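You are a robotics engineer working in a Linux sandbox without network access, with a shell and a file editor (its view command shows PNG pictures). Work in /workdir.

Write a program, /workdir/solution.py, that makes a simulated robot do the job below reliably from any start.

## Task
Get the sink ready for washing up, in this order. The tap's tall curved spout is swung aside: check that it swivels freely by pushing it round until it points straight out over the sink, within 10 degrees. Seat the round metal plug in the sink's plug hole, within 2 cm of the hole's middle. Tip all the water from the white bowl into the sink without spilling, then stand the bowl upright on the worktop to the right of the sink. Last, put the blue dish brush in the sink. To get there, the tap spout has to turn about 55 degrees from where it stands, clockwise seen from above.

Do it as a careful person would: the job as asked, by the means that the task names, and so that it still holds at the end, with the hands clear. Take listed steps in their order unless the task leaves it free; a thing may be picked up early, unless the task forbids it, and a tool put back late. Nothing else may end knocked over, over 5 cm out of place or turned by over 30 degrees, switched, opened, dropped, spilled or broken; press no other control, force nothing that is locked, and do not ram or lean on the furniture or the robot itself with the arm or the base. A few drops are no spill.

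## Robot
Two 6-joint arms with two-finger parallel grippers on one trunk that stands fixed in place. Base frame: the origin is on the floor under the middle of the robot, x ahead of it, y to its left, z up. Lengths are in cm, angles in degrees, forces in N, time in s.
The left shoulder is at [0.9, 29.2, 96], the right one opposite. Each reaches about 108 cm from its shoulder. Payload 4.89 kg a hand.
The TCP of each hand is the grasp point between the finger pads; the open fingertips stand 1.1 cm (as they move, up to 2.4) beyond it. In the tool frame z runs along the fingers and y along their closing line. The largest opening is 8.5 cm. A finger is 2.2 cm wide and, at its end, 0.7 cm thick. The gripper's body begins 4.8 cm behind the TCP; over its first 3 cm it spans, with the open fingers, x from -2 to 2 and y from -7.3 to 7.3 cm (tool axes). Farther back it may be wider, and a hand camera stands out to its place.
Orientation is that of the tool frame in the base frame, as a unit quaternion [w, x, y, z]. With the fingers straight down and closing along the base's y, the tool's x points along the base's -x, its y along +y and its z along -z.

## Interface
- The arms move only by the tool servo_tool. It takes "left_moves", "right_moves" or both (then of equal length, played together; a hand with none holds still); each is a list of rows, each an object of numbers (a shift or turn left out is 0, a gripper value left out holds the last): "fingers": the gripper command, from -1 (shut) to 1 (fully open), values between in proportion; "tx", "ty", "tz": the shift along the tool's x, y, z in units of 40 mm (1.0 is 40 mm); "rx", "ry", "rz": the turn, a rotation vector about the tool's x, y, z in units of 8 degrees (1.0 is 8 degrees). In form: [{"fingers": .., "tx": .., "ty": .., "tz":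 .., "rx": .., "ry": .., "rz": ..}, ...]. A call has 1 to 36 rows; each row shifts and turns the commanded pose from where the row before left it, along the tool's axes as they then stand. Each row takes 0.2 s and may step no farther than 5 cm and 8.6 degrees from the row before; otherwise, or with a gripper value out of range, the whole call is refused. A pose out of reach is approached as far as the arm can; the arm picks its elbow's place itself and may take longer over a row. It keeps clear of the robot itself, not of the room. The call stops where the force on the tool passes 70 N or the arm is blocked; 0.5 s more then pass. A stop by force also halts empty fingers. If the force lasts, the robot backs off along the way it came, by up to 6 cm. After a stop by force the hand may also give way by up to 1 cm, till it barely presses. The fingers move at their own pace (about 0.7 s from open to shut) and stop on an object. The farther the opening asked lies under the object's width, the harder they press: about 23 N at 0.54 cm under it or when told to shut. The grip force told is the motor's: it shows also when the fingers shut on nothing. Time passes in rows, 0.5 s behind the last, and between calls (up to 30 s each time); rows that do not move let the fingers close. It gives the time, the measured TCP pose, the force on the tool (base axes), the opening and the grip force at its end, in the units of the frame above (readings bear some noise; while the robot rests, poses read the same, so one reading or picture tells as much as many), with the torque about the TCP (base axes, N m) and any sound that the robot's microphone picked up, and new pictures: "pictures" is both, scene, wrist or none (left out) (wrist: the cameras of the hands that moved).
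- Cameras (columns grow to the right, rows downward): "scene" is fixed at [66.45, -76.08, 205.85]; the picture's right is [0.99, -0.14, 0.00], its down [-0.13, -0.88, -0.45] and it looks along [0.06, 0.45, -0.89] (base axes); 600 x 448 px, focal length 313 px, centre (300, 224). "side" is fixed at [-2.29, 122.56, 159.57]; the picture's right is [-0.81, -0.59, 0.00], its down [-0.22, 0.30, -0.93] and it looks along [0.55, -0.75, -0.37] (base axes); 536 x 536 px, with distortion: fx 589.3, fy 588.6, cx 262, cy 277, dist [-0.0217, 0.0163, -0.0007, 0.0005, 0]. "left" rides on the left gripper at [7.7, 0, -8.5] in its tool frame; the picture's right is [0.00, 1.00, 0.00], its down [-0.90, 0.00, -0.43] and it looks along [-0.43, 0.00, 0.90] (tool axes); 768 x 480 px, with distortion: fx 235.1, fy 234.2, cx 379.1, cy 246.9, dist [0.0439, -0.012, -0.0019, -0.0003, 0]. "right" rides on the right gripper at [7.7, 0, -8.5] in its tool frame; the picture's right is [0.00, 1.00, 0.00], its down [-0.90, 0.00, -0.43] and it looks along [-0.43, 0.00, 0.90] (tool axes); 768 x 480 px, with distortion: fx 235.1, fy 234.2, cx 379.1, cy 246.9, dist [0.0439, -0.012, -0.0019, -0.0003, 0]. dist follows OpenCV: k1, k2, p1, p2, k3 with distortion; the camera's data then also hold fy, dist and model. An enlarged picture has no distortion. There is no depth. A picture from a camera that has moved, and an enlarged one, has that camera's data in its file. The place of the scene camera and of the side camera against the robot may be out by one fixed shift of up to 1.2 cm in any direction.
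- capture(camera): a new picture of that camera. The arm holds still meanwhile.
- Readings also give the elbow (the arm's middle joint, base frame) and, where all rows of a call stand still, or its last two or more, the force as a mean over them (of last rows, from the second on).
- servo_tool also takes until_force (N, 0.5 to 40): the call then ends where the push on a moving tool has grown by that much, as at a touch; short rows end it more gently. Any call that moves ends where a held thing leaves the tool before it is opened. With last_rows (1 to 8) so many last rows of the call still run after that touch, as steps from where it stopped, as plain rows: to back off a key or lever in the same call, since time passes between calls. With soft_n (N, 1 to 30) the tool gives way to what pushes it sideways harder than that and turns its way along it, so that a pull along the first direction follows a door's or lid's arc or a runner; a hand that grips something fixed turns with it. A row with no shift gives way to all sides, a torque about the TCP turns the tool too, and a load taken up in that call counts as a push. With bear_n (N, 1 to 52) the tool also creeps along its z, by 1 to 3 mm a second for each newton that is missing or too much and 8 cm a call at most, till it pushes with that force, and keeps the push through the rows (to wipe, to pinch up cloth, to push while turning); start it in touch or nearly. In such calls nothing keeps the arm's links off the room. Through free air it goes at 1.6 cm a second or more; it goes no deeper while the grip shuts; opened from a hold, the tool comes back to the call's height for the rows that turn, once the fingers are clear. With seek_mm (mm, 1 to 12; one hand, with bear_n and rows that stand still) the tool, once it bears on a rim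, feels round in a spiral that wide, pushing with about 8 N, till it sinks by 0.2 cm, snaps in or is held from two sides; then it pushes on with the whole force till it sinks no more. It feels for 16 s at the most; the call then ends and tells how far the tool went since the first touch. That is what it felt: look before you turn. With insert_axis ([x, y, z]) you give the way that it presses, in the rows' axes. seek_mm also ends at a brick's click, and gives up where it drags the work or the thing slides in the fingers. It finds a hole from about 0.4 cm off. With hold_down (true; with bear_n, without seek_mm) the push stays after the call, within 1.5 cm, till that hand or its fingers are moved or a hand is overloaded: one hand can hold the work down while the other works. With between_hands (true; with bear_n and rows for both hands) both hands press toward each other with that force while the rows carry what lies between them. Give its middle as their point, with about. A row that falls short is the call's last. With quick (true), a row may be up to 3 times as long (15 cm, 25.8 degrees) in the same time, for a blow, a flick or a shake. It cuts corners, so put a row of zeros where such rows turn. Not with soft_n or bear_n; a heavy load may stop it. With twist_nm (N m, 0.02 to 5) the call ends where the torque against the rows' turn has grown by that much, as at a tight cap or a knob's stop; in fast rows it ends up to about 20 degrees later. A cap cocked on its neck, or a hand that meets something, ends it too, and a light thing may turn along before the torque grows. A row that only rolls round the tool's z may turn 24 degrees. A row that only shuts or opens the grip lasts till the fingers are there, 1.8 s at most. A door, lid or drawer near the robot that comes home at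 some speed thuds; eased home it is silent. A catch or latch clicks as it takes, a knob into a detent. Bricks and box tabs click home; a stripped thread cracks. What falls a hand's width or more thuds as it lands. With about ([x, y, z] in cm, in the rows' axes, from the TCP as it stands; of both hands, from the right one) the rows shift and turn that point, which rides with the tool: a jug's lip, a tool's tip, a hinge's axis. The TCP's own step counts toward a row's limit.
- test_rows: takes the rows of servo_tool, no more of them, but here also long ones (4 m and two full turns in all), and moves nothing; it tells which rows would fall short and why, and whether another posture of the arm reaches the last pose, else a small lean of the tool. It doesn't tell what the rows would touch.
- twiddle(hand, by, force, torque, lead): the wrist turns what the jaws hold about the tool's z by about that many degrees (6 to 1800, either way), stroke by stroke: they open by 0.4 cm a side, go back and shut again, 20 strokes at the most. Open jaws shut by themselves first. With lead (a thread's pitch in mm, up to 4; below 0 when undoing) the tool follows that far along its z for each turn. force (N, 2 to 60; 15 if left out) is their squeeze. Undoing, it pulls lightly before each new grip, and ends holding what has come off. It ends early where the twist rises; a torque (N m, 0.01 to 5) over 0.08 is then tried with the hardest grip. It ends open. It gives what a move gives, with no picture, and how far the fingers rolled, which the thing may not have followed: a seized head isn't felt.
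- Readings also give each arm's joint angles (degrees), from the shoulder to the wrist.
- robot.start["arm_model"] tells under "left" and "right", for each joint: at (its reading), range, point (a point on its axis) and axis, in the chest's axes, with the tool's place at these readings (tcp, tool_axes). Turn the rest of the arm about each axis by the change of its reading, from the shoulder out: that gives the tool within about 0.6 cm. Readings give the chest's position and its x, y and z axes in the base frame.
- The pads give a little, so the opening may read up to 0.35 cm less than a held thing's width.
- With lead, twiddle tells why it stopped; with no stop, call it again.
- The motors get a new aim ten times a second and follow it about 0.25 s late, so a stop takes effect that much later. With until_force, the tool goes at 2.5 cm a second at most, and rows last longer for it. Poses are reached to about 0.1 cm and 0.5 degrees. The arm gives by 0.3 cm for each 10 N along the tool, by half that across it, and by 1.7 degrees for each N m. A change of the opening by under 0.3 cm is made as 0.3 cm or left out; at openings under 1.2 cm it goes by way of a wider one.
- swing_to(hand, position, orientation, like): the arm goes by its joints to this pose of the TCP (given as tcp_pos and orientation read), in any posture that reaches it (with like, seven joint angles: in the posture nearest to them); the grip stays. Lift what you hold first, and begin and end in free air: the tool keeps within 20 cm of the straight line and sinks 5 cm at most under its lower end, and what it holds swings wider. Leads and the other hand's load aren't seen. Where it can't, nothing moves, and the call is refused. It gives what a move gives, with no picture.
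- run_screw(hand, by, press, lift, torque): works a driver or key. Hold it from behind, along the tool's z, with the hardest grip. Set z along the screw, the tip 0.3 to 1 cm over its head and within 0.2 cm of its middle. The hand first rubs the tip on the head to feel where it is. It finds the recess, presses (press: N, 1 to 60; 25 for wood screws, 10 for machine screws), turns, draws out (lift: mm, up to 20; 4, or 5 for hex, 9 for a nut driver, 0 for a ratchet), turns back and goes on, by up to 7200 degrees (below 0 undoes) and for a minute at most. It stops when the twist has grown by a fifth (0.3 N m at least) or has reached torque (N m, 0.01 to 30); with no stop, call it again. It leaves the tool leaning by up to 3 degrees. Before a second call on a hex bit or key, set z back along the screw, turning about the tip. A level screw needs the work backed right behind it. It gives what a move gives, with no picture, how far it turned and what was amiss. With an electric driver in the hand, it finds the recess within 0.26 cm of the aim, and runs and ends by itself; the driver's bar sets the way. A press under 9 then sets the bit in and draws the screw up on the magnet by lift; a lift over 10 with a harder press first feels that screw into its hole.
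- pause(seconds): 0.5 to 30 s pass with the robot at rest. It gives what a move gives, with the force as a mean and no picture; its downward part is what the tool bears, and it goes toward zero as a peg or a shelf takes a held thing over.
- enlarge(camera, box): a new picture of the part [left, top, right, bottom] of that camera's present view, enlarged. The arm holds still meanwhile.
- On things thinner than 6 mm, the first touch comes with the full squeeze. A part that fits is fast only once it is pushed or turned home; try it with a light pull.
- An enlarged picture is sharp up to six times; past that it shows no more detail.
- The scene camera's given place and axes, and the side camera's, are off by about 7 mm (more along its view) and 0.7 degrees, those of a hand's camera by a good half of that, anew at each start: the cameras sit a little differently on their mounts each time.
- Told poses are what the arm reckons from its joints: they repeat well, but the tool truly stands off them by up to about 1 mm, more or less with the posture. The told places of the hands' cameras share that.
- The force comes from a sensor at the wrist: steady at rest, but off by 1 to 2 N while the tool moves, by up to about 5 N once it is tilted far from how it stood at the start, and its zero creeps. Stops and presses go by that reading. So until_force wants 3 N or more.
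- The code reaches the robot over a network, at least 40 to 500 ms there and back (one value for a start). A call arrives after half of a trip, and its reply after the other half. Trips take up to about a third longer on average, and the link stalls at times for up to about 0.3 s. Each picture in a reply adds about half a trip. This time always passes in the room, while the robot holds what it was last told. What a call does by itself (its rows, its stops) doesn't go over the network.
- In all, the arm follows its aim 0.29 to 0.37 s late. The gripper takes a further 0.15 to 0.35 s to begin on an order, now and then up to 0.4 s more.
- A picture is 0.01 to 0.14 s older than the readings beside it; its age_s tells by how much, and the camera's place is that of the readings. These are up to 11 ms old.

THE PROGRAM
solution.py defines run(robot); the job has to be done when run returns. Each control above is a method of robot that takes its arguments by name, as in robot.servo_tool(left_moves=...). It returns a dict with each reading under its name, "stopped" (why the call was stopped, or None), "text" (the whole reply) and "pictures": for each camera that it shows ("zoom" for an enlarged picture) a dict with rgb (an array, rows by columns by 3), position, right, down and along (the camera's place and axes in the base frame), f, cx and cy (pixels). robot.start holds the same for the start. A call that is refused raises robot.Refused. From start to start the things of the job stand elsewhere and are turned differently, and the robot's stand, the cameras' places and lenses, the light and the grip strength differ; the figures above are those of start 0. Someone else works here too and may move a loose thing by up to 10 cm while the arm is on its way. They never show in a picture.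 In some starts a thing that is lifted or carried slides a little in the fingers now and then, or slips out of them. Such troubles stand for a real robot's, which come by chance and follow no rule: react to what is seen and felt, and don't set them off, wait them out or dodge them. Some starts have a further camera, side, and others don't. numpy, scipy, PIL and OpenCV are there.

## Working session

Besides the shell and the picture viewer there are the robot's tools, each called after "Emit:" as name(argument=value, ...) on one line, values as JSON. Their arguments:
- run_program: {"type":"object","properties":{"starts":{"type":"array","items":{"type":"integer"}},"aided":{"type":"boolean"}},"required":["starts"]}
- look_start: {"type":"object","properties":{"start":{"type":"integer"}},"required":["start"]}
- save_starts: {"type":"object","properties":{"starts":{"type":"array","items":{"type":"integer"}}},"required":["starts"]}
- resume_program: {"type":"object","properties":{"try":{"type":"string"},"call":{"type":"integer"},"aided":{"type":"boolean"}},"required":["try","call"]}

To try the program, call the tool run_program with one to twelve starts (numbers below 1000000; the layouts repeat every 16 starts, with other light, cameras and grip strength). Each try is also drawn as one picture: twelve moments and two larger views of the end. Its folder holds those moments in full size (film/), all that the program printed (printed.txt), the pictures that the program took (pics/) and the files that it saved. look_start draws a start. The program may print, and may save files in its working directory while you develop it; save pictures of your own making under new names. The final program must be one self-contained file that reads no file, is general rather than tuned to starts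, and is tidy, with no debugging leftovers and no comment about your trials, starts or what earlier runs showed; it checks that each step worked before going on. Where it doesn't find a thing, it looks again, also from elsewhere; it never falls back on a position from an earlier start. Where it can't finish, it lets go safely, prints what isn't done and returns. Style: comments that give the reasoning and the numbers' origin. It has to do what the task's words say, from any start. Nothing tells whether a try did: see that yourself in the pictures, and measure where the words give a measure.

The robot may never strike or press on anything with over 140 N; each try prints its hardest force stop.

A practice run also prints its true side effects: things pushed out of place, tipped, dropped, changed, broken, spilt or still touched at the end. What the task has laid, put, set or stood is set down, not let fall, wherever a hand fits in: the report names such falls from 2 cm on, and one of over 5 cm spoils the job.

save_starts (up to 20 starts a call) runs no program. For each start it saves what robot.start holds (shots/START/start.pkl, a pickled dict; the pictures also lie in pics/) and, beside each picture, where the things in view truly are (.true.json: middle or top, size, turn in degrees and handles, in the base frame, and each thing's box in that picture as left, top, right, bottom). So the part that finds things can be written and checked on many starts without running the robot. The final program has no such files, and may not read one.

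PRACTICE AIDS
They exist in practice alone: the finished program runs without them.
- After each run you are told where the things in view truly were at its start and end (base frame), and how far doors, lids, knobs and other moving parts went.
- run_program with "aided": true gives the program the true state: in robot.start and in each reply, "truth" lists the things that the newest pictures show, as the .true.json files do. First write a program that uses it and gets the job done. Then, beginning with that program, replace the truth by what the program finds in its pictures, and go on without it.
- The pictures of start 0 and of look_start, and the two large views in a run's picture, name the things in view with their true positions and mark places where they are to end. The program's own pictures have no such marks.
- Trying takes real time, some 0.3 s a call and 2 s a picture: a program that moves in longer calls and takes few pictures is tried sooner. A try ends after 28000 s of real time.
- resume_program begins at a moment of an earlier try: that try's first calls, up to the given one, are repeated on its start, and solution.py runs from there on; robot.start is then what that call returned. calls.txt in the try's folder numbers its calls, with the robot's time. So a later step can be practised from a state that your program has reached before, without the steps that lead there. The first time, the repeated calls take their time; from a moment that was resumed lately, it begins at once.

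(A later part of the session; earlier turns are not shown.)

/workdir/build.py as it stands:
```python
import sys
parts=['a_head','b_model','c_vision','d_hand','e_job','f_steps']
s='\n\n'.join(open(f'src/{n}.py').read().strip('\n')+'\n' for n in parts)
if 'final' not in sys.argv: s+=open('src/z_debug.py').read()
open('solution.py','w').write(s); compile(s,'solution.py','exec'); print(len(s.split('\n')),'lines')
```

Emit:
run_program(starts=[1000,1001,1002,1003,1004,1005,1006,1007,1008,1009,1010,1011])

```text
start 1000: the program ran to its end; ended at 517 s after 144 calls; force stops 0; side effects: none; picture: runs/030_start1000/film.png
truly, at the start (base frame, cm): tap spout middle [103.3, 8.6, 118.2], turned to 55.0 degrees (shut 0.0, open 60.0); plug middle [97.2, -21.1, 92.3], turned 3.0 degrees; kitchen sink plug hole top [87.3, 15.0, 74.0], turned -90.0 degrees; washing-up bowl middle [78.4, 55.7, 95.2], turned -118.0 degrees; sink bowl middle [84.5, 15.0, 75.2], turned -90.0 degrees; right worktop top [83.8, -52.3, 91.0], turned -90.0 degrees; dish brush middle [75.1, -20.5, 93.0], turned -25.0 degrees; sink bowl inside top [84.3, 15.0, 74.0], turned -90.0 degrees
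truly, at the end (base frame, cm): tap spout middle [100.0, 14.9, 118.2], turned to 0.3 degrees (shut 0.0, open 60.0); plug middle [87.3, 14.6, 75.3], turned -14.0 degrees; kitchen sink plug hole top [87.3, 15.0, 74.0], turned -90.0 degrees; washing-up bowl middle [69.1, -36.4, 95.2], turned -176.0 degrees; sink bowl middle [84.5, 15.0, 75.2], turned -90.0 degrees; right worktop top [83.8, -52.3, 91.0], turned -90.0 degrees; dish brush middle [77.7, 15.3, 76.0], turned 90.0 degrees; sink bowl inside top [84.3, 15.0, 74.0], turned -90.0 degrees
truly, parts that move: tap spout turns from 0 (shut) to 60 (open) degrees: 55 at the start, 0.3 to 55 on the way, 0.3 at the end; tap lever turns from 0 (shut) to 40 (open) degrees: -0 at the start, -0 to -0 on the way, -0 at the end; top drawer slides from 0 (shut) to 475 (open) mm: 0 at the start, 0 to 0 on the way, 0 at the end; right sink cupboard door turns from 0 (shut) to 94 (open) degrees: 0 at the start, 0 to 0 on the way, 0 at the end

start 1001: the program ran to its end; ended at 616 s after 175 calls; force stops 0; side effects: none; picture: runs/030_start1001/film.png
truly, at the start (base frame, cm): tap spout middle [108.3, 13.6, 118.2], turned to 55.0 degrees (shut 0.0, open 60.0); plug middle [82.2, -23.8, 92.3], turned -4.0 degrees; kitchen sink plug hole top [92.3, 20.0, 74.0], turned -90.0 degrees; washing-up bowl middle [69.7, 74.5, 95.2], turned 31.0 degrees; sink bowl middle [89.5, 20.0, 75.2], turned -90.0 degrees; right worktop top [88.8, -47.3, 91.0], turned -90.0 degrees; dish brush middle [66.6, -30.6, 93.0], turned 67.0 degrees; sink bowl inside top [89.3, 20.0, 74.0], turned -90.0 degrees
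truly, at the end (base frame, cm): tap spout middle [105.0, 19.9, 118.2], turned to 0.7 degrees (shut 0.0, open 60.0); plug middle [92.5, 20.4, 75.3], turned 24.0 degrees; kitchen sink plug hole top [92.3, 20.0, 74.0], turned -90.0 degrees; washing-up bowl middle [72.9, -21.9, 95.2], turned -32.0 degrees; sink bowl middle [89.5, 20.0, 75.2], turned -90.0 degrees; right worktop top [88.8, -47.3, 91.0], turned -90.0 degrees; dish brush middle [82.6, 20.3, 76.0], turned 90.0 degrees; sink bowl inside top [89.3, 20.0, 74.0], turned -90.0 degrees
truly, parts that move: tap spout turns from 0 (shut) to 60 (open) degrees: 55 at the start, 0.7 to 55 on the way, 0.7 at the end; tap lever turns from 0 (shut) to 40 (open) degrees: -0 at the start, -0 to -0 on the way, -0 at the end; top drawer slides from 0 (shut) to 475 (open) mm: 0 at the start, 0 to 0 on the way, 0 at the end; second drawer slides from 0 (shut) to 475 (open) mm: 0 at the start, 0 to 0 on the way, 0 at the end; right sink cupboard door turns from 0 (shut) to 94 (open) degrees: 0 at the start, 0 to 0 on the way, 0 at the end
Taking it up anew: the fingers missed the plug

start 1002: the program ran to its end; ended at 575 s after 162 calls; force stops 0; side effects: none; picture: runs/030_start1002/film.png
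truly, at the start (base frame, cm): tap spout middle [103.3, 8.6, 118.2], turned to 55.0 degrees (shut 0.0, open 60.0); plug middle [72.7, -35.2, 92.3], turned -12.0 degrees; kitchen sink plug hole top [87.3, 15.0, 74.0], turned -90.0 degrees; washing-up bowl middle [85.0, 54.1, 95.2], turned 166.0 degrees; sink bowl middle [84.5, 15.0, 75.2], turned -90.0 degrees; right worktop top [83.8, -52.3, 91.0], turned -90.0 degrees; dish brush middle [72.2, -22.8, 93.0], turned -16.0 degrees; sink bowl inside top [84.3, 15.0, 74.0], turned -90.0 degrees
truly, at the end (base frame, cm): tap spout middle [100.0, 15.2, 118.2], turned to -1.6 degrees (shut 0.0, open 60.0); plug middle [87.3, 15.3, 75.3], turned 19.0 degrees; kitchen sink plug hole top [87.3, 15.0, 74.0], turned -90.0 degrees; washing-up bowl middle [72.0, -39.1, 95.2], turned 105.0 degrees; sink bowl middle [84.5, 15.0, 75.2], turned -90.0 degrees; right worktop top [83.8, -52.3, 91.0], turned -90.0 degrees; dish brush middle [77.6, 15.3, 76.0], turned 90.0 degrees; sink bowl inside top [84.3, 15.0, 74.0], turned -90.0 degrees
truly, parts that move: tap spout turns from 0 (shut) to 60 (open) degrees: 55 at the start, -1.6 to 55 on the way, -1.6 at the end; tap lever turns from 0 (shut) to 40 (open) degrees: -0 at the start, -0 to -0 on the way, -0 at the end; top drawer slides from 0 (shut) to 475 (open) mm: 0 at the start, 0 to 0 on the way, 0 at the end; second drawer slides from 0 (shut) to 475 (open) mm: 0 at the start, 0 to 0 on the way, 0 at the end; right sink cupboard door turns from 0 (shut) to 94 (open) degrees: 0 at the start, 0 to 0 on the way, 0 at the end
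Taking it up anew: the fingers missed the plug

start 1003: the program ran to its end; ended at 552 s after 162 calls; force stops 0; side effects: none; picture: runs/030_start1003/film.png
truly, at the start (base frame, cm): tap spout middle [103.3, 13.6, 118.2], turned to 55.0 degrees (shut 0.0, open 60.0); plug middle [91.8, -22.7, 92.3], turned 72.0 degrees; kitchen sink plug hole top [87.3, 20.0, 74.0], turned -90.0 degrees; washing-up bowl middle [87.2, 63.9, 95.2], turned 118.0 degrees; sink bowl middle [84.5, 20.0, 75.2], turned -90.0 degrees; right worktop top [83.8, -47.3, 91.0], turned -90.0 degrees; dish brush middle [73.8, -15.3, 93.0], turned -142.0 degrees; sink bowl inside top [84.3, 20.0, 74.0], turned -90.0 degrees
truly, at the end (base frame, cm): tap spout middle [100.0, 20.1, 118.2], turned to -1.1 degrees (shut 0.0, open 60.0); plug middle [87.3, 20.0, 75.3], turned 117.0 degrees; kitchen sink plug hole top [87.3, 20.0, 74.0], turned -90.0 degrees; washing-up bowl middle [68.8, -22.0, 95.2], turned 62.0 degrees; sink bowl middle [84.5, 20.0, 75.2], turned -90.0 degrees; right worktop top [83.8, -47.3, 91.0], turned -90.0 degrees; dish brush middle [77.8, 20.4, 76.0], turned 91.0 degrees; sink bowl inside top [84.3, 20.0, 74.0], turned -90.0 degrees
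truly, parts that move: tap spout turns from 0 (shut) to 60 (open) degrees: 55 at the start, -1.1 to 55 on the way, -1.1 at the end; tap lever turns from 0 (shut) to 40 (open) degrees: -0 at the start, -0 to -0 on the way, -0 at the end; top drawer slides from 0 (shut) to 475 (open) mm: 0 at the start, 0 to 0 on the way, 0 at the end; right sink cupboard door turns from 0 (shut) to 94 (open) degrees: 0 at the start, 0 to 0 on the way, 0 at the end

start 1004: the program ran to its end; ended at 530 s after 161 calls; force stops 0; side effects: none; picture: runs/030_start1004/film.png
truly, at the start (base frame, cm): tap spout middle [103.3, 8.6, 118.2], turned to 55.0 degrees (shut 0.0, open 60.0); plug middle [94.5, -37.7, 92.3], turned 62.0 degrees; kitchen sink plug hole top [87.3, 15.0, 74.0], turned -90.0 degrees; washing-up bowl middle [81.7, 56.0, 95.2], turned -146.0 degrees; sink bowl middle [84.5, 15.0, 75.2], turned -90.0 degrees; right worktop top [83.8, -52.3, 91.0], turned -90.0 degrees; dish brush middle [72.5, -36.2, 93.0], turned 158.0 degrees; sink bowl inside top [84.3, 15.0, 74.0], turned -90.0 degrees
truly, at the end (base frame, cm): tap spout middle [100.0, 15.1, 118.2], turned to -0.7 degrees (shut 0.0, open 60.0); plug middle [87.4, 14.9, 75.3], turned 167.0 degrees; kitchen sink plug hole top [87.3, 15.0, 74.0], turned -90.0 degrees; washing-up bowl middle [68.0, -27.4, 95.2], turned 146.0 degrees; sink bowl middle [84.5, 15.0, 75.2], turned -90.0 degrees; right worktop top [83.8, -52.3, 91.0], turned -90.0 degrees; dish brush middle [77.6, 15.4, 76.0], turned 90.0 degrees; sink bowl inside top [84.3, 15.0, 74.0], turned -90.0 degrees
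truly, parts that move: tap spout turns from 0 (shut) to 60 (open) degrees: 55 at the start, -0.7 to 55 on the way, -0.7 at the end; tap lever turns from 0 (shut) to 40 (open) degrees: -0 at the start, -0 to -0 on the way, -0 at the end; top drawer slides from 0 (shut) to 475 (open) mm: 0 at the start, 0 to 0 on the way, 0 at the end; second drawer slides from 0 (shut) to 475 (open) mm: 0 at the start, 0 to 0 on the way, 0 at the end; right sink cupboard door turns from 0 (shut) to 94 (open) degrees: 0 at the start, 0 to 0 on the way, 0 at the end

start 1005: the program ran to its end; ended at 553 s after 156 calls; force stops 0; side effects: none; picture: runs/030_start1005/film.png
truly, at the start (base frame, cm): tap spout middle [103.3, 13.6, 118.2], turned to 55.0 degrees (shut 0.0, open 60.0); plug middle [85.7, -31.8, 92.3], turned -26.0 degrees; kitchen sink plug hole top [87.3, 20.0, 74.0], turned -90.0 degrees; washing-up bowl middle [87.3, 59.0, 95.2], turned -119.0 degrees; sink bowl middle [84.5, 20.0, 75.2], turned -90.0 degrees; right worktop top [83.8, -47.3, 91.0], turned -90.0 degrees; dish brush middle [69.9, -12.3, 93.0], turned 6.0 degrees; sink bowl inside top [84.3, 20.0, 74.0], turned -90.0 degrees
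truly, at the end (base frame, cm): tap spout middle [100.0, 20.0, 118.2], turned to 0.0 degrees (shut 0.0, open 60.0); plug middle [87.2, 20.0, 75.3], turned 80.0 degrees; kitchen sink plug hole top [87.3, 20.0, 74.0], turned -90.0 degrees; washing-up bowl middle [74.5, -28.5, 95.2], turned -135.0 degrees; sink bowl middle [84.5, 20.0, 75.2], turned -90.0 degrees; right worktop top [83.8, -47.3, 91.0], turned -90.0 degrees; dish brush middle [77.7, 24.4, 76.0], turned 90.0 degrees; sink bowl inside top [84.3, 20.0, 74.0], turned -90.0 degrees
truly, parts that move: tap spout turns from 0 (shut) to 60 (open) degrees: 55 at the start, 0 to 55 on the way, 0 at the end; tap lever turns from 0 (shut) to 40 (open) degrees: -0 at the start, -0 to -0 on the way, -0 at the end; top drawer slides from 0 (shut) to 475 (open) mm: 0 at the start, 0 to 0 on the way, 0 at the end; second drawer slides from 0 (shut) to 475 (open) mm: 0 at the start, 0 to 0 on the way, 0 at the end; right sink cupboard door turns from 0 (shut) to 94 (open) degrees: 0 at the start, 0 to 0 on the way, 0 at the end; left sink cupboard door turns from 0 (shut) to 94 (open) degrees: 0 at the start, 0 to 0 on the way, 0 at the end
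Taking it up anew: the fingers missed the plug

start 1006: the program ran to its end; ended at 495 s after 148 calls; force stops 0; side effects: none; picture: runs/030_start1006/film.png
truly, at the start (base frame, cm): tap spout middle [103.3, 13.6, 118.2], turned to 55.0 degrees (shut 0.0, open 60.0); plug middle [72.2, -23.0, 92.3], turned 13.0 degrees; kitchen sink plug hole top [87.3, 20.0, 74.0], turned -90.0 degrees; washing-up bowl middle [61.1, 57.4, 95.2], turned -102.0 degrees; sink bowl middle [84.5, 20.0, 75.2], turned -90.0 degrees; right worktop top [83.8, -47.3, 91.0], turned -90.0 degrees; dish brush middle [67.0, -38.8, 93.0], turned 164.0 degrees; sink bowl inside top [84.3, 20.0, 74.0], turned -90.0 degrees
truly, at the end (base frame, cm): tap spout middle [100.0, 20.0, 118.2], turned to -0.3 degrees (shut 0.0, open 60.0); plug middle [87.3, 19.9, 75.3], turned -17.0 degrees; kitchen sink plug hole top [87.3, 20.0, 74.0], turned -90.0 degrees; washing-up bowl middle [68.2, -21.5, 95.2], turned -160.0 degrees; sink bowl middle [84.5, 20.0, 75.2], turned -90.0 degrees; right worktop top [83.8, -47.3, 91.0], turned -90.0 degrees; dish brush middle [77.3, 23.1, 76.0], turned 91.0 degrees; sink bowl inside top [84.3, 20.0, 74.0], turned -90.0 degrees
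truly, parts that move: tap spout turns from 0 (shut) to 60 (open) degrees: 55 at the start, -0.3 to 55 on the way, -0.3 at the end; tap lever turns from 0 (shut) to 40 (open) degrees: -0 at the start, -0 to -0 on the way, -0 at the end; top drawer slides from 0 (shut) to 475 (open) mm: 0 at the start, 0 to 0 on the way, 0 at the end; second drawer slides from 0 (shut) to 475 (open) mm: 0 at the start, 0 to 0 on the way, 0 at the end

start 1007: the program ran to its end; ended at 478 s after 137 calls; force stops 0; side effects: none; picture: runs/030_start1007/film.png
truly, at the start (base frame, cm): tap spout middle [103.3, 13.6, 118.2], turned to 55.0 degrees (shut 0.0, open 60.0); plug middle [82.9, -29.6, 92.3], turned -73.0 degrees; kitchen sink plug hole top [87.3, 20.0, 74.0], turned -90.0 degrees; washing-up bowl middle [62.1, 65.9, 95.2], turned -83.0 degrees; sink bowl middle [84.5, 20.0, 75.2], turned -90.0 degrees; right worktop top [83.8, -47.3, 91.0], turned -90.0 degrees; dish brush middle [68.5, -18.9, 93.0], turned 122.0 degrees; sink bowl inside top [84.3, 20.0, 74.0], turned -90.0 degrees
truly, at the end (base frame, cm): tap spout middle [100.0, 20.2, 118.2], turned to -1.7 degrees (shut 0.0, open 60.0); plug middle [87.4, 20.0, 75.3], turned 3.0 degrees; kitchen sink plug hole top [87.3, 20.0, 74.0], turned -90.0 degrees; washing-up bowl middle [68.8, -22.1, 95.2], turned -112.0 degrees; sink bowl middle [84.5, 20.0, 75.2], turned -90.0 degrees; right worktop top [83.8, -47.3, 91.0], turned -90.0 degrees; dish brush middle [77.7, 20.5, 76.0], turned 91.0 degrees; sink bowl inside top [84.3, 20.0, 74.0], turned -90.0 degrees
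truly, parts that move: tap spout turns from 0 (shut) to 60 (open) degrees: 55 at the start, -1.7 to 55 on the way, -1.7 at the end; tap lever turns from 0 (shut) to 40 (open) degrees: -0 at the start, -0 to -0 on the way, -0 at the end; top drawer slides from 0 (shut) to 475 (open) mm: 0 at the start, 0 to 0 on the way, 0 at the end; second drawer slides from 0 (shut) to 475 (open) mm: 0 at the start, 0 to 0 on the way, 0 at the end

start 1008: the program ran to its end; ended at 411 s after 121 calls; force stops 0; side effects: none; picture: runs/030_start1008/film.png
truly, at the start (base frame, cm): tap spout middle [103.3, 18.6, 118.2], turned to 55.0 degrees (shut 0.0, open 60.0); plug middle [93.8, -22.0, 92.3], turned 167.0 degrees; kitchen sink plug hole top [87.3, 25.0, 74.0], turned -90.0 degrees; washing-up bowl middle [73.2, 59.8, 95.2], turned 173.0 degrees; sink bowl middle [84.5, 25.0, 75.2], turned -90.0 degrees; right worktop top [83.8, -42.3, 91.0], turned -90.0 degrees; dish brush middle [68.9, -18.0, 93.0], turned -5.0 degrees; sink bowl inside top [84.3, 25.0, 74.0], turned -90.0 degrees
truly, at the end (base frame, cm): tap spout middle [100.0, 25.2, 118.2], turned to -1.3 degrees (shut 0.0, open 60.0); plug middle [87.3, 24.9, 75.3], turned -102.0 degrees; kitchen sink plug hole top [87.3, 25.0, 74.0], turned -90.0 degrees; washing-up bowl middle [92.4, -17.0, 95.2], turned 114.0 degrees; sink bowl middle [84.5, 25.0, 75.2], turned -90.0 degrees; right worktop top [83.8, -42.3, 91.0], turned -90.0 degrees; dish brush middle [77.6, 25.5, 76.0], turned 91.0 degrees; sink bowl inside top [84.3, 25.0, 74.0], turned -90.0 degrees
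truly, parts that move: tap spout turns from 0 (shut) to 60 (open) degrees: 55 at the start, -1.3 to 55 on the way, -1.3 at the end; tap lever turns from 0 (shut) to 40 (open) degrees: -0 at the start, -0 to -0 on the way, -0 at the end; top drawer slides from 0 (shut) to 475 (open) mm: 0 at the start, 0 to 0 on the way, 0 at the end; second drawer slides from 0 (shut) to 475 (open) mm: 0 at the start, 0 to 0 on the way, 0 at the end; right sink cupboard door turns from 0 (shut) to 94 (open) degrees: 0 at the start, 0 to 0 on the way, 0 at the end

start 1009: the program ran to its end; ended at 521 s after 145 calls; force stops 0; side effects: none; picture: runs/030_start1009/film.png
truly, at the start (base frame, cm): tap spout middle [103.3, 13.6, 118.2], turned to 55.0 degrees (shut 0.0, open 60.0); plug middle [73.9, -17.5, 92.3], turned -50.0 degrees; kitchen sink plug hole top [87.3, 20.0, 74.0], turned -90.0 degrees; washing-up bowl middle [89.4, 63.9, 95.2], turned 111.0 degrees; sink bowl middle [84.5, 20.0, 75.2], turned -90.0 degrees; right worktop top [83.8, -47.3, 91.0], turned -90.0 degrees; dish brush middle [69.5, -30.2, 93.0], turned -4.0 degrees; sink bowl inside top [84.3, 20.0, 74.0], turned -90.0 degrees
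truly, at the end (base frame, cm): tap spout middle [100.0, 20.0, 118.2], turned to -0.5 degrees (shut 0.0, open 60.0); plug middle [87.3, 20.3, 75.3], turned 25.0 degrees; kitchen sink plug hole top [87.3, 20.0, 74.0], turned -90.0 degrees; washing-up bowl middle [68.2, -22.4, 95.2], turned 47.0 degrees; sink bowl middle [84.5, 20.0, 75.2], turned -90.0 degrees; right worktop top [83.8, -47.3, 91.0], turned -90.0 degrees; dish brush middle [77.5, 20.6, 76.0], turned 89.0 degrees; sink bowl inside top [84.3, 20.0, 74.0], turned -90.0 degrees
truly, parts that move: tap spout turns from 0 (shut) to 60 (open) degrees: 55 at the start, -0.5 to 55 on the way, -0.5 at the end; tap lever turns from 0 (shut) to 40 (open) degrees: -0 at the start, -0 to -0 on the way, -0 at the end; top drawer slides from 0 (shut) to 475 (open) mm: 0 at the start, 0 to 0 on the way, 0 at the end; second drawer slides from 0 (shut) to 475 (open) mm: 0 at the start, 0 to 0 on the way, 0 at the end; right sink cupboard door turns from 0 (shut) to 94 (open) degrees: 0 at the start, 0 to 0 on the way, 0 at the end

start 1010: the program ran to its end; ended at 440 s after 124 calls; force stops 0; side effects: none; picture: runs/030_start1010/film.png
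truly, at the start (base frame, cm): tap spout middle [103.3, 8.6, 118.2], turned to 55.0 degrees (shut 0.0, open 60.0); plug middle [83.7, -23.2, 92.3], turned -25.0 degrees; kitchen sink plug hole top [87.3, 15.0, 74.0], turned -90.0 degrees; washing-up bowl middle [92.3, 56.9, 95.2], turned 124.0 degrees; sink bowl middle [84.5, 15.0, 75.2], turned -90.0 degrees; right worktop top [83.8, -52.3, 91.0], turned -90.0 degrees; dish brush middle [57.8, -19.4, 93.0], turned -91.0 degrees; sink bowl inside top [84.3, 15.0, 74.0], turned -90.0 degrees
truly, at the end (base frame, cm): tap spout middle [100.0, 14.9, 118.2], turned to 0.1 degrees (shut 0.0, open 60.0); plug middle [87.3, 14.9, 75.3], turned -57.0 degrees; kitchen sink plug hole top [87.3, 15.0, 74.0], turned -90.0 degrees; washing-up bowl middle [74.0, -26.5, 95.2], turned 5.0 degrees; sink bowl middle [84.5, 15.0, 75.2], turned -90.0 degrees; right worktop top [83.8, -52.3, 91.0], turned -90.0 degrees; dish brush middle [77.8, 15.1, 76.0], turned 90.0 degrees; sink bowl inside top [84.3, 15.0, 74.0], turned -90.0 degrees
truly, parts that move: tap spout turns from 0 (shut) to 60 (open) degrees: 55 at the start, 0.1 to 55 on the way, 0.1 at the end; tap lever turns from 0 (shut) to 40 (open) degrees: -0 at the start, -0 to -0 on the way, -0 at the end; top drawer slides from 0 (shut) to 475 (open) mm: 0 at the start, 0 to 0 on the way, 0 at the end; right sink cupboard door turns from 0 (shut) to 94 (open) degrees: 0 at the start, 0 to 0 on the way, 0 at the end

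start 1011: the program ran to its end; ended at 521 s after 156 calls; force stops 0; side effects: none; picture: runs/030_start1011/film.png
truly, at the start (base frame, cm): tap spout middle [103.3, 18.6, 118.2], turned to 55.0 degrees (shut 0.0, open 60.0); plug middle [84.7, -8.1, 92.3], turned 121.0 degrees; kitchen sink plug hole top [87.3, 25.0, 74.0], turned -90.0 degrees; washing-up bowl middle [86.4, 62.4, 95.2], turned 61.0 degrees; sink bowl middle [84.5, 25.0, 75.2], turned -90.0 degrees; right worktop top [83.8, -42.3, 91.0], turned -90.0 degrees; dish brush middle [65.8, -22.9, 93.0], turned 177.0 degrees; sink bowl inside top [84.3, 25.0, 74.0], turned -90.0 degrees
truly, at the end (base frame, cm): tap spout middle [100.0, 24.9, 118.2], turned to 0.1 degrees (shut 0.0, open 60.0); plug middle [87.6, 24.9, 75.3], turned 99.0 degrees; kitchen sink plug hole top [87.3, 25.0, 74.0], turned -90.0 degrees; washing-up bowl middle [67.0, -16.6, 95.2], turned 0.0 degrees; sink bowl middle [84.5, 25.0, 75.2], turned -90.0 degrees; right worktop top [83.8, -42.3, 91.0], turned -90.0 degrees; dish brush middle [78.0, 25.1, 76.0], turned 89.0 degrees; sink bowl inside top [84.3, 25.0, 74.0], turned -90.0 degrees
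truly, parts that move: tap spout turns from 0 (shut) to 60 (open) degrees: 55 at the start, 0.1 to 55 on the way, 0.1 at the end; tap lever turns from 0 (shut) to 40 (open) degrees: -0 at the start, -0 to -0 on the way, -0 at the end; top drawer slides from 0 (shut) to 475 (open) mm: 0 at the start, 0 to 0 on the way, 0 at the end; second drawer slides from 0 (shut) to 475 (open) mm: 0 at the start, 0 to 0 on the way, 0 at the end; right sink cupboard door turns from 0 (shut) to 94 (open) degrees: 0 at the start, 0 to 0 on the way, 0 at the end
Taking it up anew: the fingers missed the plug
```

```bash
cd /workdir && ls runs | tail -3 && ls runs/030 && ls runs/030/* | head -40 && wc -l solution.py && cp solution.py /tmp/sol_before.py && python3 build.py final && cmp solution.py /tmp/sol_before.py && echo same
```

```text
030_start1009
030_start1010
030_start1011ls: cannot access 'runs/030': No such file or directory
```

```bash
cd /workdir && ls runs | grep ^030; ls runs/030_start1001 runs/030_start1001/film runs/030_start1001/pics; wc -l solution.py && cp solution.py /tmp/sol_before.py && python3 build.py final && cmp solution.py /tmp/sol_before.py && echo same; cat mont.py; for s in runs/030_*; do echo $s; cat $s/printed.txt; done
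```

```text
030_start1000
030_start1001
030_start1002
030_start1003
030_start1004
030_start1005
030_start1006
030_start1007
030_start1008
030_start1009
030_start1010
030_start1011
runs/030_start1001:
calls.txt
film
film.png
pics
printed.txt
solution.py

runs/030_start1001/film:
00_0s.png
01_43s.png
02_71s.png
03_102s.png
04_133s.png
05_177s.png
06_216s.png
07_274s.png
08_348s.png
09_441s.png
10_521s.png
11_616s.png

runs/030_start1001/pics:
000_left.json
000_left.png
000_right.json
000_right.png
000_scene.json
000_scene.png
000_side.json
000_side.png
006_left.json
006_left.png
009_left.json
009_left.png
011_left.json
011_left.png
029_left.json
029_left.png
031_left.json
031_left.png
034_left.json
034_left.png
038_right.json
038_right.png
042_right.json
042_right.png
056_left.json
056_left.png
058_left.json
058_left.png
062_right.json
062_right.png
077_right.json
077_right.png
081_left.json
081_left.png
084_left.json
084_left.png
099_left.json
099_left.png
102_left.json
102_left.png
105_right.json
105_right.png
108_right.json
108_right.png
122_right.json
122_right.png
124_right.json
124_right.png
128_left.json
128_left.png
132_left.json
132_left.png
156_left.json
156_left.png
158_left.json
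158_left.png
186_left.json
186_left.png
189_right.json
189_right.png
193_left.json
193_left.png
207_left.json
207_left.png
209_left.json
209_left.png
211_left.json
211_left.png
213_left.json
213_left.png
1521 solution.py
1522 lines
same
import sys,cv2,numpy as np
def mont(files,out,cols=2,w=768):
    ims=[]
    for f in files:
        im=cv2.imread(f) if isinstance(f,str) else f
        im=cv2.resize(im,(w,int(round(im.shape[0]*w/im.shape[1]))),interpolation=cv2.INTER_AREA if im.shape[1]>w else cv2.INTER_CUBIC)
        if isinstance(f,str): cv2.putText(im,'/'.join(f.split('/')[-3:]).replace('pics/','').replace('.png',''),(5,16),0,0.5,(0,255,0),1)
        ims.append(im)
    rows=[]
    for i in range(0,len(ims),cols):
        r=ims[i:i+cols]; h=max(x.shape[0] for x in r)
        r=[np.pad(x,((0,h-x.shape[0]),(0,0),(0,0))) for x in r]
        while len(r)<cols: r.append(np.zeros_like(r[0]))
        rows.append(np.hstack(r))
    cv2.imwrite(out,np.vstack(rows))
if __name__=='__main__':
    mont(sys.argv[4:],sys.argv[1],int(sys.argv[2]),int(sys.argv[3]))
runs/030_start1000
runs/030_start1001
Taking it up anew: the fingers missed the plug
runs/030_start1002
Taking it up anew: the fingers missed the plug
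runs/030_start1003
runs/030_start1004
runs/030_start1005
Taking it up anew: the fingers missed the plug
runs/030_start1006
runs/030_start1007
runs/030_start1008
runs/030_start1009
runs/030_start1010
runs/030_start1011
Taking it up anew: the fingers missed the plug
```

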